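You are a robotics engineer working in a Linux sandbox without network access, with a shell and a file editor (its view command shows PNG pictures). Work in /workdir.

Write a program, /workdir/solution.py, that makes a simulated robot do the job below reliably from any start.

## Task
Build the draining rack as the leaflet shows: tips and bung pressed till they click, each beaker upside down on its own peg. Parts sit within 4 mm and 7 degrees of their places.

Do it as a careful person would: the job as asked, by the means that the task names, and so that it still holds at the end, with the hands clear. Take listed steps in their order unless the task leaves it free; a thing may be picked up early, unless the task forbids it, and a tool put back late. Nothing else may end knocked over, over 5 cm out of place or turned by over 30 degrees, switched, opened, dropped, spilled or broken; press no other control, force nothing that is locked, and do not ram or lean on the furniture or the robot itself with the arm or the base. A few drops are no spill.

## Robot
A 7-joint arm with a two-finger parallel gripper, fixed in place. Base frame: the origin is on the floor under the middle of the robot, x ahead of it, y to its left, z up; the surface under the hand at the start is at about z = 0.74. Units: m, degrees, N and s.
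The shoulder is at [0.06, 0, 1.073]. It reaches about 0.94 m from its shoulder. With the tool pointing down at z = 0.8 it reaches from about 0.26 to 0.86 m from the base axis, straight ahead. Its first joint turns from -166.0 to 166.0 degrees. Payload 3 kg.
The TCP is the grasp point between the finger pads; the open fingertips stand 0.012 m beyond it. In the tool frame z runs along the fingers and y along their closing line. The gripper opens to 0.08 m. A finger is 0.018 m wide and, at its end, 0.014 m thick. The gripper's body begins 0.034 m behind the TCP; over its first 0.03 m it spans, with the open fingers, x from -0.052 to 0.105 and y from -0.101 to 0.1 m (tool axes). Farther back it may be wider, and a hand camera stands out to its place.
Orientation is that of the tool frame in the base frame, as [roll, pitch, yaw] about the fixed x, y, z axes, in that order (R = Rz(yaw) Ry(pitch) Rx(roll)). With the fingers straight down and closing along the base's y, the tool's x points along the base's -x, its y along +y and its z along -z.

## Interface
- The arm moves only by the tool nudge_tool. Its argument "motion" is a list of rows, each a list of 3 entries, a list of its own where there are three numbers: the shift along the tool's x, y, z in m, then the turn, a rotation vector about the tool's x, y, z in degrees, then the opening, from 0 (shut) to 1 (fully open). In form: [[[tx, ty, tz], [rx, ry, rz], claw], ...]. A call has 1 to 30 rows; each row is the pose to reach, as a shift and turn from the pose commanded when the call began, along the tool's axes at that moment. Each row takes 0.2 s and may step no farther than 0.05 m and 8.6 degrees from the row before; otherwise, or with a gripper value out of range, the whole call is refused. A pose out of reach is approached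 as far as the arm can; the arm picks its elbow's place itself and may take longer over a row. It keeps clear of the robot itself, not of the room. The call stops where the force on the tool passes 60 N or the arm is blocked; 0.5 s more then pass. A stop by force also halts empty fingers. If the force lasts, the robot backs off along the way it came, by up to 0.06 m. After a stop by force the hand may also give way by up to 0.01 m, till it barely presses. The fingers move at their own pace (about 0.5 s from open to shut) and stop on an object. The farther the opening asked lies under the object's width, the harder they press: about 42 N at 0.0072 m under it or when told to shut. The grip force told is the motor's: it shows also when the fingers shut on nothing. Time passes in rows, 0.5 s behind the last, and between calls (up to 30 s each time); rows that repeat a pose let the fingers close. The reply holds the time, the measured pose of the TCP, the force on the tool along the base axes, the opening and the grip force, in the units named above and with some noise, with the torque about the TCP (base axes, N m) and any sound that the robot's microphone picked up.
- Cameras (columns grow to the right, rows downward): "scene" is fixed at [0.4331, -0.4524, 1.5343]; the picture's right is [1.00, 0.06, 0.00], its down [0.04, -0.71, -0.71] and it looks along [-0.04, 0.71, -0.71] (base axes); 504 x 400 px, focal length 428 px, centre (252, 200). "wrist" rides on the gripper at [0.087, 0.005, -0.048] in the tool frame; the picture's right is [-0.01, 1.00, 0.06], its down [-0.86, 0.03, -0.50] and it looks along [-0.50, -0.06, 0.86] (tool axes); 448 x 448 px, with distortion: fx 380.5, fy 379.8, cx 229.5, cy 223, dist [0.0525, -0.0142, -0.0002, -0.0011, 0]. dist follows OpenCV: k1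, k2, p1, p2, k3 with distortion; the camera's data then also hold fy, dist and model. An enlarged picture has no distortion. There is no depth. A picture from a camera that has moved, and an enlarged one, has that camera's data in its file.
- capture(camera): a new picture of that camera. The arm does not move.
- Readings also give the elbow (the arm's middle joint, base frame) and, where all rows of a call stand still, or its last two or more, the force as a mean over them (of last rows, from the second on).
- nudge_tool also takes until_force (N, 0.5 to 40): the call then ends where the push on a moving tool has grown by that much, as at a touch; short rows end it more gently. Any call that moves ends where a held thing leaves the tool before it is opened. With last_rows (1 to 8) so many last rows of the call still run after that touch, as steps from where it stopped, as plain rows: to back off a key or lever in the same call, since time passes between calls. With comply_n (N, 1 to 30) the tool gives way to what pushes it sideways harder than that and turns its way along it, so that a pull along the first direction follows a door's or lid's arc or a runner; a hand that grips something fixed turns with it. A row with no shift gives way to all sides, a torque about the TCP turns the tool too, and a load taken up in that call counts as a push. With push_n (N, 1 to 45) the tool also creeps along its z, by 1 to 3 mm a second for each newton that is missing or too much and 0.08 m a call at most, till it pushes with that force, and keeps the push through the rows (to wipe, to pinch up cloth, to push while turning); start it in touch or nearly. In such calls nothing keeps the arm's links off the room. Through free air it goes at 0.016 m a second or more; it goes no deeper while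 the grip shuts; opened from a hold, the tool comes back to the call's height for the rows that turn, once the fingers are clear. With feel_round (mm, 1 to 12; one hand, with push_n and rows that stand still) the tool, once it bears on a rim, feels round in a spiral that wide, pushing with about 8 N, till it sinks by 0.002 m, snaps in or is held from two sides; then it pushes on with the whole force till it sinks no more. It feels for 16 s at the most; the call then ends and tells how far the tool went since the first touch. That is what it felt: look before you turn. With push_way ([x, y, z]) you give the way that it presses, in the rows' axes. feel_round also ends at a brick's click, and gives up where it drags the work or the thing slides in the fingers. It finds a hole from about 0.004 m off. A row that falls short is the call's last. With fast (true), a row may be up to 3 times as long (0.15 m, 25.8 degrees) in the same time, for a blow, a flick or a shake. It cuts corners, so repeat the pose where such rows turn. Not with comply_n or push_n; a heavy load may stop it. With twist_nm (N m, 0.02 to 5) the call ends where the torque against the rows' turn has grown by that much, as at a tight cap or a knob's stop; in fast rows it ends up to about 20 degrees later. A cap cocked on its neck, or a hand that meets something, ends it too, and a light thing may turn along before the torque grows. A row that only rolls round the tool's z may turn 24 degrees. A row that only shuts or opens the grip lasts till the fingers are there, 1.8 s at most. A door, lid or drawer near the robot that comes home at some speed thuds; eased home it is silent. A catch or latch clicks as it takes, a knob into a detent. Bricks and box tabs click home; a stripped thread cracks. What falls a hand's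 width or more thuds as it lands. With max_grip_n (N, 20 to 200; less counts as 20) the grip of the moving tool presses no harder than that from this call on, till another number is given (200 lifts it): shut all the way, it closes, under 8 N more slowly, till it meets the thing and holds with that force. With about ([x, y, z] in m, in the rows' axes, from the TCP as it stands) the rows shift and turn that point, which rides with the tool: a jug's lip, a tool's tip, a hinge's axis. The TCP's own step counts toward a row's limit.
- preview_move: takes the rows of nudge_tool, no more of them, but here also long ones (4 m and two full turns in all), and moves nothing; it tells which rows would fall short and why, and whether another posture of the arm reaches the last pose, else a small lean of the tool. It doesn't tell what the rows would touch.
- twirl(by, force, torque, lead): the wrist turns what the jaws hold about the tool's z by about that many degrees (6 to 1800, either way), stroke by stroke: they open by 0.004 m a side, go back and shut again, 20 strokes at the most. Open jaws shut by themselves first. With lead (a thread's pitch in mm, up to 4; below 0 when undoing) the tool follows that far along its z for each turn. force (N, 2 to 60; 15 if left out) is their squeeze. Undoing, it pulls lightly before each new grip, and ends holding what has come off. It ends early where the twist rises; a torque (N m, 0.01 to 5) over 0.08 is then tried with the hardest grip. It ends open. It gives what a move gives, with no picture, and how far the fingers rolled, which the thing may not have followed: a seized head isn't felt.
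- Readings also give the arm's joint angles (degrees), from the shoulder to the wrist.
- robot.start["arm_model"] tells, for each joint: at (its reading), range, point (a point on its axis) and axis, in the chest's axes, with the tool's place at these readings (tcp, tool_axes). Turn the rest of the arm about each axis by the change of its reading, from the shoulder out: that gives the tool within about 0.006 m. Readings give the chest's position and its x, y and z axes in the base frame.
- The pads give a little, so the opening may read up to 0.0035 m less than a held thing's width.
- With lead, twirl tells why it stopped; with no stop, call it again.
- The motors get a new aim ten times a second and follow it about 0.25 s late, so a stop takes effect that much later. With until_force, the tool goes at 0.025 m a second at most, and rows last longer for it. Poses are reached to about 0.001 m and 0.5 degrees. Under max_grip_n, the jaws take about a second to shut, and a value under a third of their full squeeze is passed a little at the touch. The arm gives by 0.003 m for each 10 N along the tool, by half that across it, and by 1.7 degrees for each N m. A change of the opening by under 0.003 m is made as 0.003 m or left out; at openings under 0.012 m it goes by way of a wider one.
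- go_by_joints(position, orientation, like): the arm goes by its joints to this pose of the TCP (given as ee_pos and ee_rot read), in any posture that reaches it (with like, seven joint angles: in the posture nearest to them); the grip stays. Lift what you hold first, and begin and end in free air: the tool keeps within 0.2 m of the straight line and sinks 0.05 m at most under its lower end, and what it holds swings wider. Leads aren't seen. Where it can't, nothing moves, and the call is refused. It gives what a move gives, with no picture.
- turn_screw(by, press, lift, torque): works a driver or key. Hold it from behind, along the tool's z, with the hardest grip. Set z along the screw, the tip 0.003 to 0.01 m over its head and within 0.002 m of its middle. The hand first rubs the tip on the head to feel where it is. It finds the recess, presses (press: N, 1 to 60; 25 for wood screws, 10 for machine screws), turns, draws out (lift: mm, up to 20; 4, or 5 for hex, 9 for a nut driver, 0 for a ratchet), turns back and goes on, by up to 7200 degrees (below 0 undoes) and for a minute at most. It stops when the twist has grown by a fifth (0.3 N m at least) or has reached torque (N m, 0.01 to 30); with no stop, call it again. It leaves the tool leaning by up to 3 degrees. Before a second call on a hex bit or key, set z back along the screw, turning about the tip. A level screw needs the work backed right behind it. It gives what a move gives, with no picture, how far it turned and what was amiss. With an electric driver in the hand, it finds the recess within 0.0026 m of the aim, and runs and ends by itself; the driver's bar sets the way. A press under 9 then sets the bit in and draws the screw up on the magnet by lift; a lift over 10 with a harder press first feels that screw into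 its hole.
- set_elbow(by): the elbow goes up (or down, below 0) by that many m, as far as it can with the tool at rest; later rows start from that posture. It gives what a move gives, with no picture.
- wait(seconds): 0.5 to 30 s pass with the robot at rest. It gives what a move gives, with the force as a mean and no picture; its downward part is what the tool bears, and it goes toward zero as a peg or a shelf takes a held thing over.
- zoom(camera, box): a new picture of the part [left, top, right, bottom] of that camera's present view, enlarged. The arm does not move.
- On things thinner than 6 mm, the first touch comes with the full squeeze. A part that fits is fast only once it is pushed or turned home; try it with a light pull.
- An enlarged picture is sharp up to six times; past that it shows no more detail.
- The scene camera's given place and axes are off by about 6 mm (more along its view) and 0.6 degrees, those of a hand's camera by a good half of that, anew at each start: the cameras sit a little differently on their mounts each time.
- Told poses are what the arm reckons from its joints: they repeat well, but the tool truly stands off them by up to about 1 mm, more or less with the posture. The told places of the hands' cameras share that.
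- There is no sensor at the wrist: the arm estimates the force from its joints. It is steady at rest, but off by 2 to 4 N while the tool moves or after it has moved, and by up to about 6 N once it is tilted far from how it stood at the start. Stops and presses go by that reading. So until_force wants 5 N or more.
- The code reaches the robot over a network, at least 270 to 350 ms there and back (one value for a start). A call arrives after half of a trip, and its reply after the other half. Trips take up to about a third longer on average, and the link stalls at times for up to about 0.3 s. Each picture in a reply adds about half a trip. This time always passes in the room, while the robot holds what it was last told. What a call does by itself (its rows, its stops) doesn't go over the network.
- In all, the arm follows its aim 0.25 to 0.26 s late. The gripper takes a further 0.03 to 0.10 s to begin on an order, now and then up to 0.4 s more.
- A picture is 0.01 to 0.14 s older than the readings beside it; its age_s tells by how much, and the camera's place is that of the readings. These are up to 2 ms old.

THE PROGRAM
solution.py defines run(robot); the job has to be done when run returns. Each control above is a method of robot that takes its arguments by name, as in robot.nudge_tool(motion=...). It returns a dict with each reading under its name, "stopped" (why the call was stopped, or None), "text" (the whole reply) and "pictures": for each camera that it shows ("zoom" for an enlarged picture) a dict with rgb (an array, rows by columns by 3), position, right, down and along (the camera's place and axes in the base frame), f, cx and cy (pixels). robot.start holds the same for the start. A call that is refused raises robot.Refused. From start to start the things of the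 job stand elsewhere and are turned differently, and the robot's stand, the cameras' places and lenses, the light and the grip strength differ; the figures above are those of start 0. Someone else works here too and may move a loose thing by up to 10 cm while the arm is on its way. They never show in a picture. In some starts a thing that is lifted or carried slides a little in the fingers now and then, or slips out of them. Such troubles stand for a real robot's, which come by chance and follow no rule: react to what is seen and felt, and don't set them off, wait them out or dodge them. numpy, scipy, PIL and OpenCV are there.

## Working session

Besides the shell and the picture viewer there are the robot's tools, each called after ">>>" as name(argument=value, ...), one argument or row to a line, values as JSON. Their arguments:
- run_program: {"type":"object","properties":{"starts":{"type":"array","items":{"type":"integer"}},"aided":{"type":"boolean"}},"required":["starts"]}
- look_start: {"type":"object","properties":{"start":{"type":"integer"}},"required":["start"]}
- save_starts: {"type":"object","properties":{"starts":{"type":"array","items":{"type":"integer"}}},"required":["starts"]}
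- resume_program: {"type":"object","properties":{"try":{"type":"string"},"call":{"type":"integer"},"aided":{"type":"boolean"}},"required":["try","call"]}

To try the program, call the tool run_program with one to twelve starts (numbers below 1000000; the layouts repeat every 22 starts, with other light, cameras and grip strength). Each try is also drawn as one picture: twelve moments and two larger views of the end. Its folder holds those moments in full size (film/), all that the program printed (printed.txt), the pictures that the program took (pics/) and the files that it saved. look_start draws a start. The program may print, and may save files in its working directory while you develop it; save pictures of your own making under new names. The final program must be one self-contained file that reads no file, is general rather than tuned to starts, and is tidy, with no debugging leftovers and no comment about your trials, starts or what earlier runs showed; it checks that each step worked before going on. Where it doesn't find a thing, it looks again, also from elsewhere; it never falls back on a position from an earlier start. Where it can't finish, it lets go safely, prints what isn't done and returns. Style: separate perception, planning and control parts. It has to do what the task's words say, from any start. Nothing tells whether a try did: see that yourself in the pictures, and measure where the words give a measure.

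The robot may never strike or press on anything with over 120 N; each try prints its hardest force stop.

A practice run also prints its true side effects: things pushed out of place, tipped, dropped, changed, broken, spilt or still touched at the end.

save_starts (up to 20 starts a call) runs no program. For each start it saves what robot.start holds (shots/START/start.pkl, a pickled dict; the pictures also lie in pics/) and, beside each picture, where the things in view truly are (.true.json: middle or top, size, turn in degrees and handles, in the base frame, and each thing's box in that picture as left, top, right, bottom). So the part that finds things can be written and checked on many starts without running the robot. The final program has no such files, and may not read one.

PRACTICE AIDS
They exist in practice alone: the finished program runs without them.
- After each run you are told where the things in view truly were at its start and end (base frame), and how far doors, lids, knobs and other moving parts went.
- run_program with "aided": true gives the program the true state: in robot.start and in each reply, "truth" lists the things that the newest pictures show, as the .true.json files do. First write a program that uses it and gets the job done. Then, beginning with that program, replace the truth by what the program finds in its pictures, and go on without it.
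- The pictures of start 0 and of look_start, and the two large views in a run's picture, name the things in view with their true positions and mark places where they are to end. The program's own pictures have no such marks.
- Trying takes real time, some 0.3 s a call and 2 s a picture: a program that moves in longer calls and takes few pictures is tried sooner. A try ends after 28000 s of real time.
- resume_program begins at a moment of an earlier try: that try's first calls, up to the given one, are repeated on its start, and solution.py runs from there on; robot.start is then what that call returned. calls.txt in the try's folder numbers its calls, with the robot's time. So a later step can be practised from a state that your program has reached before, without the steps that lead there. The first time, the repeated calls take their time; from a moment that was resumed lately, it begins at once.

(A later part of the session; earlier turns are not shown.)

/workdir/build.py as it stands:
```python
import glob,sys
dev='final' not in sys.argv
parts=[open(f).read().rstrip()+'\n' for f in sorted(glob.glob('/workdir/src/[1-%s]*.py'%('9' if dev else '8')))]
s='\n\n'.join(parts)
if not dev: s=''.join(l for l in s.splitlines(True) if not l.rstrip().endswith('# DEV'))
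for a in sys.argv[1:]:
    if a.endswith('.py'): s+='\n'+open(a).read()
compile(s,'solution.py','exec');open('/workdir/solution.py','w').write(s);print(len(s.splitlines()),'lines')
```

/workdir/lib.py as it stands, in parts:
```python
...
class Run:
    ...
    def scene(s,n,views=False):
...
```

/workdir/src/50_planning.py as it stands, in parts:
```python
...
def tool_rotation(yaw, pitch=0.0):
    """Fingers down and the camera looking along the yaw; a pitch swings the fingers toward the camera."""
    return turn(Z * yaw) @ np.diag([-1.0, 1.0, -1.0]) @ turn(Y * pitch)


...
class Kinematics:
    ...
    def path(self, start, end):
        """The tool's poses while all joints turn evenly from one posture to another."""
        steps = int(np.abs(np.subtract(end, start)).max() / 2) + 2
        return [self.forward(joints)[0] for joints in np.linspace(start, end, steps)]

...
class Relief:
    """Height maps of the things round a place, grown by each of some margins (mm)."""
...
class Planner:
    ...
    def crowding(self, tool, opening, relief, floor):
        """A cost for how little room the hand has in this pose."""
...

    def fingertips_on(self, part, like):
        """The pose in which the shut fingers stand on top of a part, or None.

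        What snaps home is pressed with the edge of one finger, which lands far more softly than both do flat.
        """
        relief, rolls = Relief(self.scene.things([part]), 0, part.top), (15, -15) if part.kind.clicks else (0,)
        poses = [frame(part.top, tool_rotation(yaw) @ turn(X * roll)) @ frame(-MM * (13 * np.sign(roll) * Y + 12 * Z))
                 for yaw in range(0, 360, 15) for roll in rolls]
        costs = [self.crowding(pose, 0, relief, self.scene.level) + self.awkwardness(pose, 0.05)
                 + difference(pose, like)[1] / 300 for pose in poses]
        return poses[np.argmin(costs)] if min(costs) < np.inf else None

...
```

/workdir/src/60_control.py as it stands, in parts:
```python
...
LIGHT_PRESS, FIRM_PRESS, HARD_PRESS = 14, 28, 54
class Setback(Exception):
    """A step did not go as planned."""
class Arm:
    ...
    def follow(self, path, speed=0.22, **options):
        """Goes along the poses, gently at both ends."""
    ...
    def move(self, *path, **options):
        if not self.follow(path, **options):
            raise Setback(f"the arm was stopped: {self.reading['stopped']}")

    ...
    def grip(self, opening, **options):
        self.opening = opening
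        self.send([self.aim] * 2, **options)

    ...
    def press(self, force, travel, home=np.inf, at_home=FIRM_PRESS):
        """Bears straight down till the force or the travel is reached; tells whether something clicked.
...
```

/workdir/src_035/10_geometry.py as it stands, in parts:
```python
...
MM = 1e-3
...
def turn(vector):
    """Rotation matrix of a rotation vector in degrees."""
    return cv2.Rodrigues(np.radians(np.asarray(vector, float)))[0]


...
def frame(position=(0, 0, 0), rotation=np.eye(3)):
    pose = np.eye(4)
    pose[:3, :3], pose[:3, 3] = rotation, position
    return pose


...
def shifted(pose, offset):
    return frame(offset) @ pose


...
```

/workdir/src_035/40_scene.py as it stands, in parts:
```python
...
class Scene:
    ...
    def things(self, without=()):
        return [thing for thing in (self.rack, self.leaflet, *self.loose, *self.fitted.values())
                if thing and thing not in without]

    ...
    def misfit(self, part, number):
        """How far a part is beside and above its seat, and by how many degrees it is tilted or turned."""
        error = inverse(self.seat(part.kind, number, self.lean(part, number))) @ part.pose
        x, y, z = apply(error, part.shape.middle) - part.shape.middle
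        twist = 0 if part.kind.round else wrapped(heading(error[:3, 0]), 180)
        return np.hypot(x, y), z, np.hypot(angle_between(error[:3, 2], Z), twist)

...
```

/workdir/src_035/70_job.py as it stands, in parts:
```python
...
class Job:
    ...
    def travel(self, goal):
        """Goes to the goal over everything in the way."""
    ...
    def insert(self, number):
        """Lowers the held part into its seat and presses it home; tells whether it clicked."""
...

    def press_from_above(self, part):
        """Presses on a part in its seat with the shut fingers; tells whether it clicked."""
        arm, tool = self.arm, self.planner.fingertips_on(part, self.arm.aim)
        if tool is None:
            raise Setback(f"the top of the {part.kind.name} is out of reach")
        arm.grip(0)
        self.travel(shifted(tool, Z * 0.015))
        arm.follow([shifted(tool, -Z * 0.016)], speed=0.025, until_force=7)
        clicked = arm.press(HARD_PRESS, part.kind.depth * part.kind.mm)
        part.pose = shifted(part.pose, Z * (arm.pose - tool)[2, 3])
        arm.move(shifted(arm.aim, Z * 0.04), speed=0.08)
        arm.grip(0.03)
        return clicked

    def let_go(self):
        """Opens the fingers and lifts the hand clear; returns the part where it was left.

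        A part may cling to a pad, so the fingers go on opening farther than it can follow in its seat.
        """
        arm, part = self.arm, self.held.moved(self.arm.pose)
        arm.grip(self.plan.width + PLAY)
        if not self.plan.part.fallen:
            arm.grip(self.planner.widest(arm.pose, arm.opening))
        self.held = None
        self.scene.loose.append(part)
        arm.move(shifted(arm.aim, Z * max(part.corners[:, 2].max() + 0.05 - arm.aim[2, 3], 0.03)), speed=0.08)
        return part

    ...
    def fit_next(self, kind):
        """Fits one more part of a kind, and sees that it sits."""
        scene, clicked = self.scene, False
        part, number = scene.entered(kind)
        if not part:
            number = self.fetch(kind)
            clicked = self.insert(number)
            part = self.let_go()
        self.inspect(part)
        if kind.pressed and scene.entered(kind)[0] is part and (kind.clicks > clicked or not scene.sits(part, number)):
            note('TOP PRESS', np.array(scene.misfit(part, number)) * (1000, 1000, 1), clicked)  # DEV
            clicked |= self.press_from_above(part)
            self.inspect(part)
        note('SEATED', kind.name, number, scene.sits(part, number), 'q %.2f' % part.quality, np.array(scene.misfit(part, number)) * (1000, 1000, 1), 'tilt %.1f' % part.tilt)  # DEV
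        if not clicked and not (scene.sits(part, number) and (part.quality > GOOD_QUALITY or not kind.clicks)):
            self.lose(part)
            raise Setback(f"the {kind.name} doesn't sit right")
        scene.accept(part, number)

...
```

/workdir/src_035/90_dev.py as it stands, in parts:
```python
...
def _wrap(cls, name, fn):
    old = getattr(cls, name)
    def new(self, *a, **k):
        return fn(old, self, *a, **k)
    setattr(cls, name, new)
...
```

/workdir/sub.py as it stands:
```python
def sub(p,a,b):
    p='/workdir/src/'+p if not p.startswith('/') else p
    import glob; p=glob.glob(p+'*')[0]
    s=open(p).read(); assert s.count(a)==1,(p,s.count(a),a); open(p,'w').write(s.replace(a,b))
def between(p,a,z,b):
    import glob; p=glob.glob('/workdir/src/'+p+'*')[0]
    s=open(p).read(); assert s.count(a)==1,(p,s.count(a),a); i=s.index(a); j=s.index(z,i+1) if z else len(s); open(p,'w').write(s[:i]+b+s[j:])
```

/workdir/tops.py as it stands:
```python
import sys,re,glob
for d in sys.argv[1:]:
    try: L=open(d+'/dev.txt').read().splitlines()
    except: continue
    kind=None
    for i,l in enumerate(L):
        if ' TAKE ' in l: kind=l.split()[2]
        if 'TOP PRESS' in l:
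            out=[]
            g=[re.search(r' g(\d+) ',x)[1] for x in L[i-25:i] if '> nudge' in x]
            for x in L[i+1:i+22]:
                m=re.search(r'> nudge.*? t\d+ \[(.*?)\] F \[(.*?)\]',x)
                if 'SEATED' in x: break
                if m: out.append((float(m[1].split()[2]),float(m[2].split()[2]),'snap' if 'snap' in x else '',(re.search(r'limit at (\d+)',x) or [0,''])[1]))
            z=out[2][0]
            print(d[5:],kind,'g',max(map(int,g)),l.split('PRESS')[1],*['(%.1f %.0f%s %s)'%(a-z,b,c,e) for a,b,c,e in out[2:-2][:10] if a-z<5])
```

>>> run_program(
  starts=[43,44,51,55,40,50],
  aided=true,
)

```text
start 43: the program ran to its end; ended at 851 s after 495 calls; force stops 0; side effects: none; picture: runs/037_start43/film.png
truly, at the start (base frame, m): rack base middle [0.425, 0.37, 0.754], turned -58.0 degrees; plate hoop middle [0.558, 0.211, 0.786], turned -47.0 degrees; plate hoop middle [0.59, 0.176, 0.786], turned -47.0 degrees; plate hoop middle [0.623, 0.141, 0.786], turned -47.0 degrees; cup peg middle [0.625, 0.257, 0.791], turned -47.0 degrees; blue beaker middle [0.304, 0.671, 0.775], turned 148.0 degrees; cup peg middle [0.677, 0.195, 0.79], turned -90.0 degrees; yellow beaker middle [0.246, 0.616, 0.775], turned 49.0 degrees; cup peg middle [0.7, 0.154, 0.79], turned -39.0 degrees; green beaker middle [0.21, 0.698, 0.775], turned 83.0 degrees; cup peg middle [0.74, 0.132, 0.791], turned -47.0 degrees; red beaker middle [0.352, 0.623, 0.775], turned -43.0 degrees; chopstick pot middle [0.278, 0.733, 0.781], turned -122.0 degrees; pot insert middle [0.676, 0.083, 0.791], turned -47.0 degrees; sponge dish middle [0.5, 0.118, 0.754], turned 120.0 degrees; dish grate middle [0.621, 0.038, 0.76], turned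 47.0 degrees
truly, at the end (base frame, m): rack base middle [0.425, 0.37, 0.754], turned -58.0 degrees; plate hoop middle [0.558, 0.211, 0.786], turned -47.0 degrees; plate hoop middle [0.59, 0.176, 0.786], turned -47.0 degrees; plate hoop middle [0.623, 0.141, 0.786], turned -47.0 degrees; cup peg middle [0.625, 0.257, 0.791], turned -47.0 degrees; blue beaker middle [0.304, 0.671, 0.775], turned 148.0 degrees; yellow beaker middle [0.246, 0.616, 0.775], turned 49.0 degrees; cup peg middle [0.7, 0.154, 0.79], turned -39.0 degrees; green beaker middle [0.21, 0.698, 0.775], turned 83.0 degrees; red beaker middle [0.352, 0.624, 0.775], turned -43.0 degrees; chopstick pot middle [0.278, 0.733, 0.781], turned -122.0 degrees; pot insert middle [0.676, 0.083, 0.791], turned -47.0 degrees; sponge dish middle [0.43, 0.285, 0.765], turned -58.0 degrees; dish grate middle [0.621, 0.038, 0.76], turned 47.0 degrees; peg tip middle [0.007, 0.629, 0.746], turned 55.0 degrees; peg tip middle [0.183, 0.634, 0.749], turned -14.0 degrees
Setback at the bung: the bung doesn't go into its seat
Setback at the bung: the bung doesn't go into its seat
Setback at the bung: the bung doesn't go into its seat
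Setback at the bung: the bung doesn't go into its seat
Setback at the bung: the bung doesn't go into its seat
Setback at the bung: the bung doesn't go into its seat
Setback at the bung: the bung doesn't go into its seat
Stopping: the bung can't be fitted
Not done: bung 1 of 1, grate 1 of 1, hoop 1 of 3, hoop 2 of 3, hoop 3 of 3, pot 1 of 1, insert 1 of 1, peg 1 of 4, peg 2 of 4, peg 3 of 4, peg 4 of 4, tip 1 of 4, tip 2 of 4, tip 3 of 4, tip 4 of 4, beaker 1 of 4, beaker 2 of 4, beaker 3 of 4, beaker 4 of 4
real 1189 s, cpu 185 s, 495 calls

start 44: the program ran to its end; ended at 1346 s after 602 calls; force stops 0; side effects: none; picture: runs/037_start44/film.png
truly, at the start (base frame, m): rack base middle [0.451, 0.34, 0.756], turned -46.0 degrees; plate hoop middle [0.579, 0.137, 0.789], turned -70.0 degrees; plate hoop middle [0.596, 0.09, 0.789], turned -70.0 degrees; plate hoop middle [0.612, 0.044, 0.789], turned -70.0 degrees; cup peg middle [0.679, 0.146, 0.793], turned -126.0 degrees; blue beaker middle [0.376, 0.806, 0.774], turned -2.0 degrees; cup peg middle [0.665, 0.085, 0.793], turned -163.0 degrees; yellow beaker middle [0.231, 0.596, 0.778], turned -15.0 degrees; cup peg middle [0.685, 0.055, 0.793], turned -160.0 degrees; red beaker middle [0.36, 0.656, 0.778], turned -171.0 degrees; cup peg middle [0.709, -0.033, 0.793], turned 72.0 degrees; green beaker middle [0.245, 0.68, 0.778], turned 10.0 degrees; chopstick pot middle [0.319, 0.591, 0.783], turned 91.0 degrees; pot insert middle [0.636, -0.053, 0.795], turned -141.0 degrees; sponge dish middle [0.506, 0.022, 0.756], turned -89.0 degrees; dish grate middle [0.541, -0.069, 0.762], turned -16.0 degrees
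truly, at the end (base frame, m): rack base middle [0.451, 0.34, 0.756], turned -46.0 degrees; plate hoop middle [0.322, 0.412, 0.801], turned -47.0 degrees; plate hoop middle [0.348, 0.383, 0.801], turned 133.0 degrees; plate hoop middle [0.373, 0.358, 0.801], turned -46.0 degrees; cup peg middle [0.404, 0.455, 0.806], turned -22.0 degrees; blue beaker middle [0.376, 0.806, 0.774], turned -2.0 degrees; cup peg middle [0.457, 0.4, 0.806], turned -39.0 degrees; yellow beaker middle [0.231, 0.596, 0.778], turned -15.0 degrees; cup peg middle [0.511, 0.344, 0.806], turned -138.0 degrees; red beaker middle [0.36, 0.656, 0.778], turned -171.0 degrees; cup peg middle [0.565, 0.287, 0.806], turned 107.0 degrees; green beaker middle [0.245, 0.68, 0.778], turned 10.0 degrees; chopstick pot middle [0.411, 0.318, 0.795], turned 96.0 degrees; pot insert middle [0.411, 0.317, 0.811], turned -90.0 degrees; sponge dish middle [0.474, 0.253, 0.768], turned -46.0 degrees; dish grate middle [0.475, 0.252, 0.778], turned -46.0 degrees
Setback at the grate: the grate is no longer where it was
Setback at the tip: the tip is no longer where it was
Setback at the tip: there is no room to grip the tip
Setback at the tip: there is no room to grip the tip
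Setback at the tip: there is no room to grip the tip
Setback at the tip: there is no room to grip the tip
Setback at the tip: there is no room to grip the tip
Setback at the tip: there is no room to grip the tip
Setback at the tip: there is no room to grip the tip
Stopping: the tip can't be fitted
Not done: tip 4 of 4, beaker 1 of 4, beaker 2 of 4, beaker 3 of 4, beaker 4 of 4
real 1716 s, cpu 384 s, 602 calls

start 51: the program ran to its end; ended at 1358 s after 745 calls; force stops 0; side effects: none; picture: runs/037_start51/film.png
truly, at the start (base frame, m): rack base middle [0.464, 0.18, 0.764], turned -92.0 degrees; plate hoop middle [0.517, -0.041, 0.797], turned -83.0 degrees; plate hoop middle [0.522, -0.089, 0.797], turned -83.0 degrees; plate hoop middle [0.528, -0.136, 0.797], turned -83.0 degrees; cup peg middle [0.598, -0.043, 0.801], turned -83.0 degrees; yellow beaker middle [0.548, 0.549, 0.786], turned 117.0 degrees; cup peg middle [0.605, -0.1, 0.801], turned -83.0 degrees; red beaker middle [0.456, 0.616, 0.786], turned 74.0 degrees; cup peg middle [0.601, -0.132, 0.8], turned -99.0 degrees; green beaker middle [0.582, 0.465, 0.786], turned 10.0 degrees; cup peg middle [0.621, -0.195, 0.8], turned 2.0 degrees; blue beaker middle [0.657, 0.583, 0.782], turned -147.0 degrees; chopstick pot middle [0.283, 0.588, 0.787], turned -147.0 degrees; pot insert middle [0.565, -0.209, 0.802], turned -68.0 degrees; sponge dish middle [0.417, -0.129, 0.764], turned 5.0 degrees; dish grate middle [0.429, -0.224, 0.77], turned -70.0 degrees
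truly, at the end (base frame, m): rack base middle [0.464, 0.18, 0.764], turned -92.0 degrees; plate hoop middle [0.427, 0.317, 0.808], turned -92.0 degrees; plate hoop middle [0.426, 0.282, 0.808], turned -92.0 degrees; plate hoop middle [0.425, 0.246, 0.808], turned -92.0 degrees; yellow beaker middle [0.513, 0.291, 0.836], turned 105.0 degrees; red beaker middle [0.51, 0.216, 0.836], turned 32.0 degrees; green beaker middle [0.508, 0.141, 0.836], turned -13.0 degrees; blue beaker middle [0.505, 0.067, 0.836], turned -148.0 degrees; chopstick pot middle [0.422, 0.192, 0.803], turned 168.0 degrees; pot insert middle [0.422, 0.192, 0.818], turned -21.0 degrees; sponge dish middle [0.42, 0.107, 0.776], turned 88.0 degrees; dish grate middle [0.42, 0.108, 0.786], turned -92.0 degrees; drain bung middle [0.418, 0.045, 0.777], turned 52.0 degrees; leaflet middle [0.793, 0.245, 0.882], turned -79.0 degrees; parts tray middle [0.509, -0.139, 0.759], turned -83.0 degrees
Setback at the tip: the tip is no longer where it was
Setback at the tip: the tip doesn't go into its seat
The rack is built.
real 1727 s, cpu 239 s, 745 calls

start 55: the program ran to its end; ended at 869 s after 508 calls; force stops 0; side effects: none; picture: runs/037_start55/film.png
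truly, at the start (base frame, m): rack base middle [0.323, 0.466, 0.753], turned 53.0 degrees; plate hoop middle [0.582, 0.41, 0.785], turned -34.0 degrees; plate hoop middle [0.621, 0.384, 0.785], turned -34.0 degrees; plate hoop middle [0.66, 0.358, 0.785], turned -34.0 degrees; cup peg middle [0.614, 0.463, 0.788], turned 120.0 degrees; yellow beaker middle [0.11, 0.67, 0.774], turned 54.0 degrees; cup peg middle [0.67, 0.454, 0.788], turned 114.0 degrees; green beaker middle [0.135, 0.756, 0.774], turned -124.0 degrees; cup peg middle [0.728, 0.407, 0.789], turned -34.0 degrees; blue beaker middle [0.197, 0.736, 0.774], turned 106.0 degrees; cup peg middle [0.749, 0.38, 0.788], turned 67.0 degrees; red beaker middle [0.064, 0.789, 0.774], turned 158.0 degrees; chopstick pot middle [0.016, 0.709, 0.779], turned -76.0 degrees; pot insert middle [0.725, 0.331, 0.79], turned 159.0 degrees; sponge dish middle [0.552, 0.315, 0.753], turned -106.0 degrees; dish grate middle [0.648, 0.248, 0.759], turned -169.0 degrees
truly, at the end (base frame, m): rack base middle [0.325, 0.468, 0.753], turned 53.0 degrees; yellow beaker middle [0.11, 0.675, 0.774], turned 54.0 degrees; green beaker middle [0.135, 0.761, 0.774], turned -124.0 degrees; blue beaker middle [0.197, 0.741, 0.774], turned 106.0 degrees; red beaker middle [0.064, 0.793, 0.774], turned 158.0 degrees; chopstick pot middle [0.017, 0.713, 0.779], turned -76.0 degrees; sponge dish middle [0.4, 0.501, 0.764], turned -127.0 degrees; peg tip middle [0.05, 0.617, 0.748], turned 15.0 degrees; peg tip middle [0.075, 0.493, 0.745], turned -138.0 degrees; peg tip middle [0.015, 0.528, 0.745], turned -116.0 degrees; peg tip middle [0.15, 0.645, 0.748], turned -155.0 degrees; drain bung middle [0.102, 0.598, 0.753], turned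 3.0 degrees; parts tray middle [0.09, 0.693, 0.743], turned -32.0 degrees; leaflet middle [0.471, 0.778, 0.871], turned -27.0 degrees
Setback at the bung: the bung doesn't go into its seat
Setback at the bung: the bung doesn't go into its seat
Setback at the bung: the bung doesn't go into its seat
Setback at the bung: the bung doesn't go into its seat
Setback at the bung: the bung doesn't go into its seat
Setback at the bung: the bung doesn't go into its seat
Setback at the bung: the bung doesn't go into its seat
Stopping: the bung can't be fitted
Not done: bung 1 of 1, grate 1 of 1, hoop 1 of 3, hoop 2 of 3, hoop 3 of 3, pot 1 of 1, insert 1 of 1, peg 1 of 4, peg 2 of 4, peg 3 of 4, peg 4 of 4, tip 1 of 4, tip 2 of 4, tip 3 of 4, tip 4 of 4, beaker 1 of 4, beaker 2 of 4, beaker 3 of 4, beaker 4 of 4
real 1212 s, cpu 185 s, 507 calls

start 40: the program ran to its end; ended at 1120 s after 577 calls; force stops 0; side effects: none; picture: runs/037_start40/film.png
truly, at the start (base frame, m): rack base middle [0.59, 0.216, 0.765], turned -68.0 degrees; plate hoop middle [0.648, -0.023, 0.798], turned -62.0 degrees; plate hoop middle [0.67, -0.065, 0.798], turned -62.0 degrees; plate hoop middle [0.692, -0.108, 0.798], turned -62.0 degrees; cup peg middle [0.725, 0.005, 0.802], turned -62.0 degrees; blue beaker middle [0.561, 0.632, 0.787], turned -155.0 degrees; cup peg middle [0.751, -0.046, 0.802], turned -62.0 degrees; yellow beaker middle [0.612, 0.475, 0.787], turned 134.0 degrees; cup peg middle [0.794, -0.073, 0.801], turned -42.0 degrees; green beaker middle [0.602, 0.569, 0.787], turned 107.0 degrees; red beaker middle [0.511, 0.494, 0.787], turned 115.0 degrees; chopstick pot middle [0.329, 0.594, 0.788], turned 127.0 degrees; pot insert middle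 [0.752, -0.124, 0.803], turned -129.0 degrees; sponge dish middle [0.58, -0.11, 0.765], turned -25.0 degrees; dish grate middle [0.616, -0.207, 0.771], turned -148.0 degrees; peg tip middle [0.341, 0.535, 0.757], turned -93.0 degrees
truly, at the end (base frame, m): rack base middle [0.59, 0.216, 0.765], turned -68.0 degrees; plate hoop middle [0.5, 0.326, 0.81], turned -68.0 degrees; plate hoop middle [0.513, 0.293, 0.81], turned -68.0 degrees; plate hoop middle [0.527, 0.26, 0.81], turned -68.0 degrees; blue beaker middle [0.589, 0.336, 0.837], turned 135.0 degrees; yellow beaker middle [0.617, 0.267, 0.837], turned 87.0 degrees; green beaker middle [0.646, 0.198, 0.837], turned 80.0 degrees; red beaker middle [0.675, 0.129, 0.837], turned 82.0 degrees; chopstick pot middle [0.548, 0.21, 0.804], turned 111.0 degrees; pot insert middle [0.547, 0.21, 0.819], turned -88.0 degrees; sponge dish middle [0.58, 0.13, 0.777], turned -68.0 degrees; dish grate middle [0.581, 0.129, 0.786], turned 113.0 degrees; drain bung middle [0.603, 0.073, 0.778], turned -29.0 degrees; leaflet middle [0.871, 0.154, 0.883], turned -73.0 degrees; parts tray middle [0.674, -0.117, 0.76], turned -62.0 degrees
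The rack is built.
real 1452 s, cpu 217 s, 577 calls

start 50: the program ran to its end; ended at 1850 s after 913 calls; force stops 0; side effects: none; picture: runs/037_start50/film.png
truly, at the start (base frame, m): rack base middle [0.458, 0.292, 0.753], turned -159.0 degrees; plate hoop middle [0.629, 0.164, 0.786], turned -57.0 degrees; plate hoop middle [0.655, 0.124, 0.786], turned -57.0 degrees; plate hoop middle [0.682, 0.084, 0.786], turned -57.0 degrees; cup peg middle [0.703, 0.199, 0.79], turned -57.0 degrees; green beaker middle [0.224, 0.544, 0.775], turned -141.0 degrees; cup peg middle [0.735, 0.151, 0.79], turned -57.0 degrees; red beaker middle [0.223, 0.644, 0.775], turned -136.0 degrees; cup peg middle [0.776, 0.126, 0.789], turned 114.0 degrees; blue beaker middle [0.366, 0.762, 0.771], turned 58.0 degrees; cup peg middle [0.797, 0.054, 0.79], turned -57.0 degrees; yellow beaker middle [0.11, 0.541, 0.771], turned -77.0 degrees; chopstick pot middle [0.274, 0.705, 0.78], turned -25.0 degrees; pot insert middle [0.689, -0.01, 0.791], turned -58.0 degrees; sponge dish middle [0.564, 0.064, 0.753], turned -75.0 degrees; dish grate middle [0.613, -0.045, 0.759], turned -56.0 degrees
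truly, at the end (base frame, m): rack base middle [0.457, 0.293, 0.753], turned -158.0 degrees; plate hoop middle [0.568, 0.382, 0.798], turned 22.0 degrees; plate hoop middle [0.535, 0.369, 0.798], turned 22.0 degrees; plate hoop middle [0.503, 0.356, 0.798], turned 21.0 degrees; cup peg middle [0.578, 0.293, 0.802], turned -42.0 degrees; green beaker middle [0.409, 0.452, 0.771], turned 172.0 degrees; cup peg middle [0.509, 0.265, 0.802], turned -6.0 degrees; red beaker middle [0.223, 0.644, 0.775], turned -136.0 degrees; cup peg middle [0.437, 0.233, 0.803], turned 139.0 degrees; blue beaker middle [0.366, 0.762, 0.771], turned 58.0 degrees; cup peg middle [0.369, 0.211, 0.802], turned -23.0 degrees; yellow beaker middle [0.038, 0.693, 0.771], turned -66.0 degrees; chopstick pot middle [0.453, 0.336, 0.792], turned -102.0 degrees; pot insert middle [0.454, 0.336, 0.807], turned -18.0 degrees; sponge dish middle [0.372, 0.304, 0.765], turned -159.0 degrees; dish grate middle [0.372, 0.305, 0.774], turned 22.0 degrees
Setback at the tip: the tip doesn't sit right
Setback at the tip: the tip doesn't sit right
Setback at the tip: the tip doesn't go into its seat
Setback at the tip: the tip is no longer where it was
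Setback at the tip: the tip doesn't go into its seat
Setback at the tip: the tip doesn't go into its seat
Setback at the tip: the tip is no longer where it was
Setback at the tip: there is no room to grip the tip
Setback at the tip: there is no room to grip the tip
Setback at the tip: there is no room to grip the tip
Setback at the tip: there is no room to grip the tip
Setback at the tip: there is no room to grip the tip
Setback at the tip: there is no room to grip the tip
Stopping: the tip can't be fitted
Not done: tip 3 of 4, tip 4 of 4, beaker 1 of 4, beaker 2 of 4, beaker 3 of 4, beaker 4 of 4
real 2436 s, cpu 431 s, 913 calls
```

```bash
cd /workdir && python3 tops.py runs/037*; for s in 43 55; do grep -m4 -h "touch \|pressed " runs/037_start$s/dev.txt; done; for s in 44 50 51; do echo == $s; awk '/TAKE tip/{f=1} f' runs/037_start$s/dev.txt | grep "TAKE\|PRINT\|found\|SEATED\|pressed\|TOP\|thud" | cut -c1-135 | head -n 34; done
```

```text
037_start40 bung g 33  [0.4 0.8 0.3] False (0.0 3 ) (-0.2 15 ) (-0.5 28 ) (-0.6 36 ) (-1.7 41snap ) (-1.2 4 )
037_start44 bung g 24  [0.5 0.7 0.5] False (0.0 2 ) (-0.2 15 ) (-1.5 28snap ) (-1.2 3 )
037_start44 tip g 24  [0.5 7.6 4.5] False (0.0 2 ) (-2.2 10 ) (-6.7 10snap ) (-7.1 24 ) (-7.3 26 ) (-6.6 3 )
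037_start44 tip g 23  [0.1 4.4 0.7] False (0.0 1 ) (-1.4 10 ) (-5.5 13snap ) (-5.8 23 ) (-5.8 25 ) (-4.8 2 )
037_start44 tip g 24  [0.5 4.6 3.8] False (0.0 1 ) (-1.0 11 ) (-4.9 16snap ) (-5.6 25 ) (-4.6 5 )
037_start50 tip g 60  [0.2 8.  1.8] False (0.0 2 ) (-1.7 9 ) (-2.6 20 ) (-4.0 24 ) (-5.1 26 ) (-8.7 32snap ) (-7.9 5 )
037_start50 tip g 59  [0.6 8.3 5.6] False (0.0 -0 ) (-0.8 11 ) (-1.2 20 ) (-1.3 29 ) (-1.6 36 ) (-2.4 44 ) (-2.7 50 ) (-2.8 52 ) (-0.3 4 )
037_start50 tip g 46  [0.1 8.2 0.9] False (0.0 -1 ) (-1.4 8 ) (-11.7 2 ) (-11.7 2 )
037_start50 tip g 59  [0.2 7.9 1.8] False (0.0 3 ) (-1.3 11 ) (-3.9 20 ) (-8.5 23snap ) (-8.6 26 ) (-7.8 3 )
037_start50 tip g 60  [0.7 7.9 5.6] False (0.0 3 ) (-1.8 10 ) (-7.3 12 ) (-16.5 4 ) (-16.3 2 )
037_start51 tip g 34  [0.4 5.  2.8] False (0.0 -0 ) (-0.5 10 ) (-5.5 11snap ) (-5.9 23 ) (-6.0 25 ) (-5.4 3 )
037_start51 tip g 35  [0.2 8.1 1.7] False (0.0 2 ) (-1.9 11 ) (-3.8 21 ) (-7.9 20snap ) (-8.2 25 ) (-7.3 4 )
037_start51 tip g 34  [0.1 8.1 1.2] False (0.0 -1 ) (-0.7 11 ) (-5.6 13snap ) (-6.1 23 ) (-6.2 27 ) (-5.0 2 )
037_start51 tip g 35  [0.4 4.6 3.7] False (0.0 0 ) (-0.9 12 ) (-2.3 21 ) (-5.9 23snap ) (-6.3 28 ) (-5.0 3 )
 88 touch [0.5 0.4 0.2] [-0.1 -0.2 -0.1]
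108 touch [-0.  -0.3  6.4] [-0.  -0.1  0.1]
111 pressed [-0.3  0.2  5.5] [-0.  -0.3  0.1] False
117 touch [1.  0.  6.4] [-0.3  0.1  0.2]
 87 touch [ 0.6  0.4 -0.3] [-0.1 -0.4  0.2]
109 touch [0.7 0.4 6.1] [0.1 0.  0.2]
112 pressed [0.9 0.3 5.6] [ 0.2 -0.   0.2] False
118 touch [-0.5 -0.6  6.5] [ 0.1  0.  -0.3]
== 44
402 TAKE tip [123.7 569.1 746.1] Seat tilt 1>0 cost 1.1 pitch 0 w 20 real 1097
418 pressed [ 0.4 -0.1  5.5] [ 0.3 -0.3 -0.2] False
425 TOP PRESS [0.5 7.6 4.5] False
438 SEATED tip 0 True q 0.74 [ 0.2 -0.9  1.4] tilt 1.5
438 TAKE tip [ 80.1 644.5 746. ] Seat tilt 3>0 cost 1.1 pitch 0 w 20 real 1175
456 pressed [0.7 0.6 5.9] [-0.1 -0.1  0.2] False
462 PRINT Setback at the tip: the tip is no longer where it was
471 found tip [497.9 393.2 762.1] score 0.67>0.67 tilt 179
471 TAKE tip [282.3 546.5 750.1] Seat tilt 2>0 cost 6.5 pitch 0 w 20 real 1263
488 pressed [0.7 1.2 4.5] [-0.   0.1  0.5] False
495 TOP PRESS [0.1 4.4 0.7] False
508 SEATED tip 1 True q 0.78 [ 0.1 -0.7  1. ] tilt 0.8
508 TAKE tip [140.1 632.4 749.9] Seat tilt 5>0 cost 14.4 pitch 0 w 20 real 1383
527 pressed [-0.1 -0.2  3.2] [ 0.1 -0.2  0.1] False
533 TOP PRESS [0.5 4.6 3.8] False
545 SEATED tip 2 True q 0.75 [ 0.2 -0.2  1.1] tilt 2.2
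545 PRINT Setback at the tip: there is no room to grip the tip
554 found tip [497.8 393.2 762.1] score 0.64>0.64 tilt 180
554 PRINT Setback at the tip: there is no room to grip the tip
563 found tip [498.  393.2 762.2] score 0.64>0.64 tilt 179
563 PRINT Setback at the tip: there is no room to grip the tip
572 found tip [497.9 393.2 762. ] score 0.64>0.64 tilt 179
572 PRINT Setback at the tip: there is no room to grip the tip
581 found tip [498.  393.1 762.1] score 0.65>0.65 tilt 180
581 PRINT Setback at the tip: there is no room to grip the tip
591 found tip [497.9 393.2 762.3] score 0.65>0.65 tilt 180
591 PRINT Setback at the tip: there is no room to grip the tip
600 found tip [497.8 393.2 762.1] score 0.64>0.64 tilt 180
600 PRINT Setback at the tip: there is no room to grip the tip
600 PRINT Stopping: the tip can't be fitted
602 PRINT Not done: tip 4 of 4, beaker 1 of 4, beaker 2 of 4, beaker 3 of 4, beaker 4 of 4
== 50
372 TAKE tip [327.6 565.  749.1] Seat tilt 2>0 cost 1.0 pitch 0 w 19 real 1076
389 pressed [0.3 0.1 6.1] [ 0.3 -0.2  0.3] False
396 TOP PRESS [0.2 8.  1.8] False
410 SEATED tip 0 True q 0.78 [ 0.2 -0.4  2.1] tilt 2.3
410 TAKE tip [374.  508.1 748.9] Seat tilt 2>0 cost 5.3 pitch 0 w 19 real 1154
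427 pressed [-0.2  0.2  6. ] [-0.1  0.1  0. ] False
434 TOP PRESS [0.6 8.3 5.6] False
450 SEATED tip 1 False q 0.82 [0.1 8.3 1.1] tilt 4.4
450 PRINT Setback at the tip: the tip doesn't sit right
459 found tip [513.6 264.6 855.8] score 0.58>0.58 tilt 4
462 TOP PRESS [0.1 8.2 0.9] False
473 SEATED tip 1 False q 0.33 [ 0.8 -5.9  7.3] tilt 7.0
473 PRINT Setback at the tip: the tip doesn't sit right
482 found tip [508.7 266.5 852.7] score 0.23>0.48 tilt 71
482 TAKE tip [508.7 266.5 852.7] Spot tilt 71>24 cost 7.4 pitch 48 w 19 real 1319
508 found tip [ 780.8 -166.5  744.7] score 0.79>0.79 tilt 2
508 TAKE tip [ 780.8 -166.5  744.7] Seat tilt 2>0 cost 0.9 pitch 0 w 19 real 1370
525 pressed [0.4 0.2 8.6] [0.1 0.1 0.2] False
536 pressed [ 0.3 -0.1  8.5] [ 0.1 -0.1 -0.3] False
546 pressed [-0.5  0.1  8.6] [-0.2  0.3 -0.1] False
557 pressed [ 0.  -0.2  8.6] [-0.4 -0.1 -0.3] False
559 PRINT Setback at the tip: the tip doesn't go into its seat
572 TAKE tip [ 783.9 -168.   744.9] Seat tilt 1>0 cost 0.9 pitch 0 w 19 real 1511
591 pressed [-0.  -0.1  5.9] [0.2 0.2 0.2] False
597 PRINT Setback at the tip: the tip is no longer where it was
606 found tip [496.3 317.5 760.7] score 0.51>0.51 tilt 178
606 TAKE beaker [224.  544.1 775.1] Spot tilt 1>0 cost 0.1 pitch 0 w 48 real 1589
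625 TAKE tip [266.7 574.5 749.2] Seat tilt 2>0 cost 3.3 pitch 0 w 19 real 1632
644 pressed [1.4 0.2 6.6] [ 0.4  0.  -0.1] False
653 pressed [-0.1 -0.3  6.6] [-0.1 -0.1 -0. ] False
662 pressed [0.1 0.4 6.6] [ 0.  -0.2  0.1] False
671 pressed [-0.6  0.3  6.5] [ 0.1 -0.   0.2] False
673 PRINT Setback at the tip: the tip doesn't go into its seat
684 TAKE tip [267.6 575.3 748.6] Seat tilt 0>0 cost 3.3 pitch 0 w 19 real 1799
== 51
385 TAKE tip [429.6 487.  760.4] Seat tilt 1>0 cost 0.9 pitch 0 w 19 real 980
402 pressed [1.1 0.  6.4] [-0.   0.5  0.2] False
411 pressed [-0.1  0.1  6.1] [ 0.  -0.2 -0.3] False
417 PRINT Setback at the tip: the tip is no longer where it was
427 found tip [589.9 268.2 755.9] score 0.82>0.82 tilt 1
427 TAKE tip [411.1 546.9 760.2] Seat tilt 2>0 cost 2.9 pitch 10 w 19 real 1076
445 pressed [0.3 0.5 5.7] [ 0.2 -0.2  0.1] False
451 TOP PRESS [0.4 5.  2.8] False
465 SEATED tip 0 True q 0.82 [ 0.1 -0.4  0.4] tilt 0.5
465 TAKE tip [589.9 268.2 755.9] Seat tilt 1>0 cost 4.4 pitch 0 w 19 real 1156
482 pressed [1.2 0.  6.3] [-0.2 -0.2 -0.1] False
491 pressed [0.4 1.8 6.1] [0.2 0.1 0.2] False
500 pressed [0.4 0.1 6.3] [ 0.1  0.2 -0.2] False
509 pressed [0.7 0.3 6.1] [ 0.3 -0.  -0.2] False
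511 PRINT Setback at the tip: the tip doesn't go into its seat
522 TAKE tip [588.4 268.1 756.2] Seat tilt 1>0 cost 4.4 pitch 0 w 19 real 1303
539 pressed [0.5 0.6 5.7] [-0.1 -0.1  0.1] False
546 TOP PRESS [0.2 8.1 1.7] False
560 SEATED tip 1 True q 0.78 [ 0.1 -0.5  1.4] tilt 1.6
560 TAKE beaker [456.5 617.3 786.2] Spot tilt 0>0 cost 0.0 pitch 0 w 48 real 1376
581 TAKE tip [469.1 562.2 760.4] Seat tilt 2>0 cost 3.5 pitch 10 w 19 real 1405
598 pressed [0.3 0.  5.1] [-0.1 -0.2 -0.2] False
605 TOP PRESS [0.1 8.1 1.2] False
618 SEATED tip 2 True q 0.76 [ 0.1 -0.2  0.8] tilt 0.7
618 TAKE tip [380.4 626.4 760.3] Seat tilt 2>0 cost 4.0 pitch 0 w 19 real 1483
636 pressed [0.5 0.2 5.4] [-0.1 -0.3  0.2] False
643 TOP PRESS [0.4 4.6 3.7] False
656 SEATED tip 3 True q 0.76 [ 0.2 -0.2  1. ] tilt 1.1
656 TAKE beaker [548.5 549.9 786.8] Seat tilt 1>0 cost 0.0 pitch 0 w 48 real 1567
677 SEATED beaker 0 True q 0.81 [1.3 0.1 0.1] tilt 0.3
677 TAKE beaker [295.7 500.7 781.5] Seat tilt 0>0 cost 0.0 pitch 0 w 48 real 1603
698 SEATED beaker 1 True q 0.81 [1.7 0.  0.1] tilt 0.8
698 TAKE beaker [582.7 465.9 786.4] Seat tilt 0>0 cost 0.0 pitch 0 w 48 real 1639
718 SEATED beaker 2 True q 0.78 [ 1.5 -0.2  0.1] tilt 0.5
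```

```bash
cd /workdir && python3 tops.py runs/0[12]* | grep -v "hoop\|peg" | cut -c1-200; cat presses.py | head -30
```

```text
013_start7 tip g 38  (np.float64(0.00025474981601984834), np.float64(0.005180210619489652), np.float64(2.168113259701813)) True (0.0 2 ) (0.0 14 ) (-0.3 24 ) (-0.5 38 ) (-0.7 51 ) (-0.8 55 ) (-0.1 4 )
014_start26 bung g 22  [0.5 1.1 1.1] False (0.0 -0 ) (-15.1 2 ) (-15.3 15 ) (-15.4 31 ) (-16.3 38snap ) (-16.2 3 )
014_start29 bung g 38  [0.2 0.8 0.3] False (0.0 0 ) (-1.4 14 ) (-2.3 35snap ) (-2.2 7 )
020_start44 bung g 24  [0.6 1.  0.5] False (0.0 2 ) (-0.1 16 ) (-1.3 25snap ) (-1.2 2 )
020_start45 bung g 33  [0.3 3.9 1.2] False (0.0 3 ) (0.0 14 ) (-1.3 25 ) (-4.4 -0snap 61) (-4.7 0 )
020_start51 bung g 34  [0.4 0.5 0.5] False (0.0 -1 ) (-0.4 16 ) (-1.3 30snap ) (-1.2 2 )
020_start52 bung g 37  [0.4 0.6 0.4] False (0.0 1 ) (-0.1 16 ) (-0.2 29 ) (-0.3 38 ) (-1.5 49snap ) (-1.3 3 )
020_start55 bung g 45  [0.1 3.3 0.9] False (0.0 4 ) (0.3 13 ) (0.1 23 ) (-0.7 29 ) (-4.3 28snap ) (-4.3 2 )
023_start0 bung g 42  [0.1 0.7 0.5] False (0.0 4 ) (-0.1 15 ) (-0.2 29 ) (-0.3 37 ) (-1.4 43snap ) (-1.2 4 )
023_start10 bung g 66  [0.3 0.7 0.4] False (0.0 1 ) (-0.2 16 ) (-0.4 29 ) (-1.5 36snap ) (-1.4 3 )
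023_start2 tip g 63  [0.1 2.1 0.4] True (0.0 3 ) (-0.2 13 ) (-0.3 24 ) (-0.5 30 ) (-2.0 36 ) (-2.4 44 ) (-2.5 50 ) (-2.5 53 ) (-1.9 4 )
023_start3 bung g 69  [0.5 1.6 2.8] False (0.0 0 ) (-0.2 14 ) (-0.3 27 ) (-0.4 36 ) (-0.5 45 ) (-0.5 52 ) (-0.1 2 )
023_start3 bung g 68  [0.1 2.  3.1] False (0.0 0 ) (-0.1 14 ) (-0.7 26 ) (-0.6 36 ) (-0.7 44 ) (-0.7 53 ) (-0.1 4 )
023_start3 bung g 46  [1.4 2.  3.9] False (0.0 1 ) (-0.4 14 ) (-0.5 25 ) (-0.6 34 ) (-0.8 44 ) (-0.9 56 ) (-0.1 3 )
023_start3 bung g 52  [0.6 1.9 5.9] False (0.0 2 ) (-0.3 14 ) (-0.4 27 ) (-0.5 38 ) (-0.5 46 ) (-0.5 52 ) (0.1 2 )
023_start5 tip g 47  [0.6 8.5 4.9] False (0.0 4 ) (-0.8 12 ) (-1.6 20 ) (-3.1 26 ) (-3.6 31 ) (-6.7 6snap 60) (-6.7 5 )
023_start6 tip g 66  [0.1 8.8 0.3] False (0.0 3 ) (-1.9 11 ) (-4.1 16 ) (-7.7 2snap 60) (-7.7 2 )
023_start9 bung g 27  [0.4 0.5 0.5] False (0.0 3 ) (-0.2 16 ) (-0.3 31 ) (-1.4 38snap ) (-1.3 5 )
024_start11 bung g 68  [3.2 1.  1.3] False (0.0 1 ) (0.1 12 ) (0.0 23 ) (0.0 30 ) (0.0 37 ) (0.0 44 ) (-0.1 50 ) (-0.1 52 ) (0.2 1 )
024_start12 bung g 0  [1.9 7.3 0.8] False (0.0 2 ) (-0.1 15 ) (-2.3 2 60) (-2.1 1 )
024_start12 bung g 47  [0.9 3.5 2.9] False (0.0 3 ) (-0.9 12 ) (-4.5 19snap ) (-4.6 26 ) (-4.4 2 )
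024_start14 bung g 24  [0.5 0.5 0.2] False (0.0 0snap ) (-0.9 14 ) (-0.9 30 ) (-0.7 -0 )
024_start24 bung g 49  [1.1 7.5 0.6] False (0.0 -1 ) (-2.6 9 ) (-6.5 -0snap 60) (-6.5 -3 )
024_start25 bung g 28  [0.  3.8 0.7] False (0.0 2 ) (0.0 16 ) (-1.3 27 ) (-4.6 30snap ) (-4.5 2 )
024_start28 bung g 30  [0.  0.5 0.3] False (0.0 27 ) (0.1 25 ) (0.2 16 ) (-1.0 38snap ) (-0.9 1 )
024_start29 bung g 38  [0.2 0.9 0.3] False (0.0 6 ) (-0.1 18 ) (-0.2 34 ) (-1.3 44snap ) (-1.2 1 )
024_start30 bung g 40  [0.4 1.  0.5] False (0.0 4 ) (-0.2 16 ) (-1.2 29snap ) (-1.1 5 )
025_start15 bung g 42  [0.3 0.2 0.8] False (0.0 0 ) (-0.2 18 ) (-1.2 29snap ) (-1.1 1 )
025_start18 bung g 46  [0.2 0.6 0.6] False (0.0 2 ) (-0.2 15 ) (-1.3 28snap ) (-1.2 4 )
025_start40 bung g 34  [0.4 0.7 0.9] False (0.0 2 ) (-0.1 14 ) (-0.1 27 ) (-0.2 34 ) (-0.3 43 ) (-1.2 47snap ) (-1.1 1 )
025_start41 bung g 25  [0.6 3.8 1.3] False (0.0 1 ) (-0.2 13 ) (-4.6 16snap ) (-4.6 28 ) (-4.5 2 )
import sys,re,glob
kinds=sys.argv[1].split(',')
for d in sys.argv[2:]:
    kind=None; cur=None
    for l in open(d+'/dev.txt'):
        if ' TAKE ' in l: kind=l.split()[2]
        if ' touch ' in l and kind in kinds:
            t=[float(x) for x in re.findall(r'-?\d+\.\d*',l)[:3]]; cur=['%s %s %s touch %.1f/%.1f'%(d[-7:],l.split()[0],kind,(t[0]**2+t[1]**2)**.5,t[2])]; z0=z-t[2]; big=t[2]>2.5
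        m=re.search(r'> nudge.*? t\d+ \[(.*?)\] F \[(.*?)\]',l)
        if m:
            z=float(m[1].split()[2]); f=float(m[2].split()[2])
            if cur is not None:
                if ' g0 ' in l or z-z0>25:
                    if big: print(*cur)
                    cur=None
                else: cur.append(('FEEL' if 'feel' in l else '')+'(%.1f %.0fN)'%(z-z0,f)+('snap' if 'snap' in l else ''))
```

```bash
cd /workdir; for d in runs/02[7-9]* runs/03[0-4]*; do echo $d; cut -c1-420 $d/printed.txt | head -n 6; done; python3 presses.py tip runs/025* runs/035* | grep -v snap | cut -c1-200 | head; python3 presses.py tip runs/025* runs/035* | wc -l
```

```text
runs/027_start42
time_s: 681.5
ee_pos: [0.2301, 0.5363, 0.8637]
ee_rot: [179.8, -0.6, -61.8]
force: [-1.9, -1.3, 0.7]
mean force: [-1.84, -1.42, 0.65]
wrist_torque: [0.11, -0.09, 0.02]
runs/028_start43
time_s: 251.6
ee_pos: [0.4627, 0.2334, 0.7897]
ee_rot: [179.8, 0.1, 120.0]
force: [-1.7, -0.1, 3.8]
wrist_torque: [-0.03, -0.12, 0.15]
grip_width: 0.0
runs/029_start43
time_s: 245.9
ee_pos: [0.4626, 0.2335, 0.7943]
ee_rot: [-179.9, 0.1, 120.1]
force: [-2.9, -1.5, -0.7]
wrist_torque: [0.12, -0.23, 0.27]
grip_width: 0.0
runs/030_start17
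pull (0.0 -1) (0.0 -3) (-0.2 -7) (-0.2 -9) (2.5 -12) (5.1 -12) (6.5 -12) (8.0 -13)
push (6.3 -12) (5.0 -11) (3.1 -11) (1.7 -11) (0.4 -10) (0.4 -7) (0.4 -1) (0.4 2) (0.4 7) (0.4 9) (0.4 12) (-0.3 15) (-0.3 19) (-0.3 21) (-0.3 26) (-0.3 28) (-0.3 32) (-0.3 34) (-0.4 39) (-0.6 41) (-0.8 43) (-1.0 47)
pull (-1.0 43) (-1.0 40) (-1.0 36) (-1.0 34) (-1.0 29) (-1.0 27) (-1.0 22) (-1.1 20) (-1.1 15) (-1.1 13) (-1.1 8) (-1.1 6) (-1.0 2) (-1.0 -0) (-1.0 -4) (-1.0 -6)
push (-1.0 -5) (-1.0 -1) (-1.0 2) (-1.0 7) (-1.0 9) (-1.0 14) (-1.0 16) (-1.0 20) (-1.0 23) (-1.1 27) (-1.1 30) (-1.1 35) (-1.1 37) (-1.1 41) (-1.1 44) (-1.1 48)
runs/031_start43
g 26.3 [0.4626, 0.2335, 0.7943]
(-0.1 14/8) (-0.8 25/9) (-1.6 34/11) (-4.1 -0/1 snap STOP115) (-4.4 2/2) 
runs/032_start43
g 26.3 [0.4626, 0.2335, 0.7943]
(0.0 9/6) (-0.3 18/7) (-0.4 20/7) (-0.5 22/8) (-0.6 24/7) (-0.9 26/7) (-0.9 26/7) (-1.1 28/8) (-1.3 31/9) (-1.4 33/7) (-4.5 27/4 snap) 
runs/033_start43
g 0.5 [0.4627, 0.2334, 0.7897]
pitch 0 hand low 44.70644241710675
30 [0, 0, 0, 0, 0, 0, 0, 0] 23.6
40 [0, 0, 0, 0, 0, 60, 0, 0] 22.3
50 [0, 60, 60, 0, 60, 60, 0, 60] -1.6
60 [0, 0, 70, 0, 60, 0, 0, 0] 23.4
runs/034_start43
g 0.5 [0.4627, 0.2334, 0.7897]
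(0, 0, 0) dz 0.1 40:0/0 50:3/60
(0, 0, 80) dz 0.2 40:0/0 50:0/0 60:0/0 70:0/0 80:0/0 90:1/60 100:2/60
(0, 0, 30) dz -0.0 40:0/0 50:0/0 60:0/0 70:3/60
(10, 0, 0) dz 1.6 40:0/0 50:4/60
(25, 0, 0) dz 4.5 40:0/0 50:0/0 60:2/60 70:3/66
start16 406 tip touch 0.4/2.9 (-0.6 5N) (-0.9 16N) (-1.1 24N) (-1.0 1N)
start16 448 tip touch 0.8/3.4 (0.3 8N) (-0.6 19N) (-0.7 25N) (-0.6 1N)
start17 384 tip touch 0.0/3.5 (0.0 5N) (-0.4 18N) (-0.4 24N) (-0.5 29N) (-0.2 0N)
start17 409 tip touch 1.2/3.9 (0.3 6N) (-0.1 19N) (-0.2 24N) (0.0 1N)
start40 391 tip touch 0.6/3.8 (-0.7 4N) (-0.7 14N) (-0.9 22N) (-1.0 25N) (-0.9 0N)
69
```

```bash
cd /workdir && cat > /tmp/e2.py <<'EOF'
import sys; sys.path.insert(0,'/workdir')
from sub import *
between('50','    def fingertips_on(self, part, like):','        costs = [self.crowding(pose, 0, relief','''    def fingertips_on(self, part, like, edgewise):
        """The pose in which the shut fingers stand on top of a part, flat or with the edge of one; or None."""
        relief, rolls = Relief(self.scene.things([part]), 0, part.top), (15, -15) if edgewise else (0,)
        poses = [frame(part.top, tool_rotation(yaw) @ turn(X * roll)) @ frame(-MM * (13 * np.sign(roll) * Y + 12 * Z))
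                 for yaw in range(0, 360, 15) for roll in rolls]
''')
between('70','    def press_from_above(self, part):','    def let_go(self):','''    def press_with_fingertips(self, part, force, edgewise=False):
        """Presses on a part in its seat with the shut fingers; tells whether it clicked."""
        arm, tool = self.arm, self.planner.fingertips_on(part, self.arm.aim, edgewise)
        if tool is None:
            raise Setback(f"the top of the {part.kind.name} is out of reach")
        arm.grip(0)
        self.travel(shifted(tool, Z * 0.015))
        arm.follow([shifted(tool, -Z * 0.016)], speed=0.025, until_force=7)
        clicked = arm.press(force, part.kind.depth * part.kind.mm)
        part.pose = shifted(part.pose, Z * (arm.pose - tool)[2, 3])
        arm.move(shifted(arm.aim, Z * 0.04), speed=0.08)
        arm.grip(0.03)
        return clicked

    def press_from_above(self, part, number):
        """Presses home a part that has been let go; tells whether it clicked.

        Flat fingers keep it straight while it enters; the edge of one finger lands far more softly when it snaps.
        """
        kind, above = part.kind, self.scene.misfit(part, number)[1]
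        if kind.clicks and above > 0.75 * kind.depth * kind.mm and self.press_with_fingertips(part, FIRM_PRESS):
            return True
        return self.press_with_fingertips(part, HARD_PRESS, edgewise=kind.clicks)

''')
sub('70','clicked |= self.press_from_above(part)','clicked |= self.press_from_above(part, number)')
EOF
python3 /tmp/e2.py && cat > force.py <<'EOF'

def _ph(old,self,short):
    if self.held.kind.name!='bung': return old(self,short)
    if round(self.arm.robot.start['ee_pos'][0]*1e4)%3==0: return old(self,short)
    return self.arm.press(HARD_PRESS,short-4.5*MM)
_wrap(Job,'press_home',_ph)
def _fn(old,self,kind):
    if kind.name=='grate': raise RuntimeError('enough')
    return old(self,kind)
_wrap(Job,'fit_next',_fn)
traceback.format_exc=lambda:''
Job.undone=lambda self:['x']*20 if not self.scene or len(self.scene.fitted)<2 else ['rest']
EOF
python3 build.py force.py
```

```text
2371 lines
```

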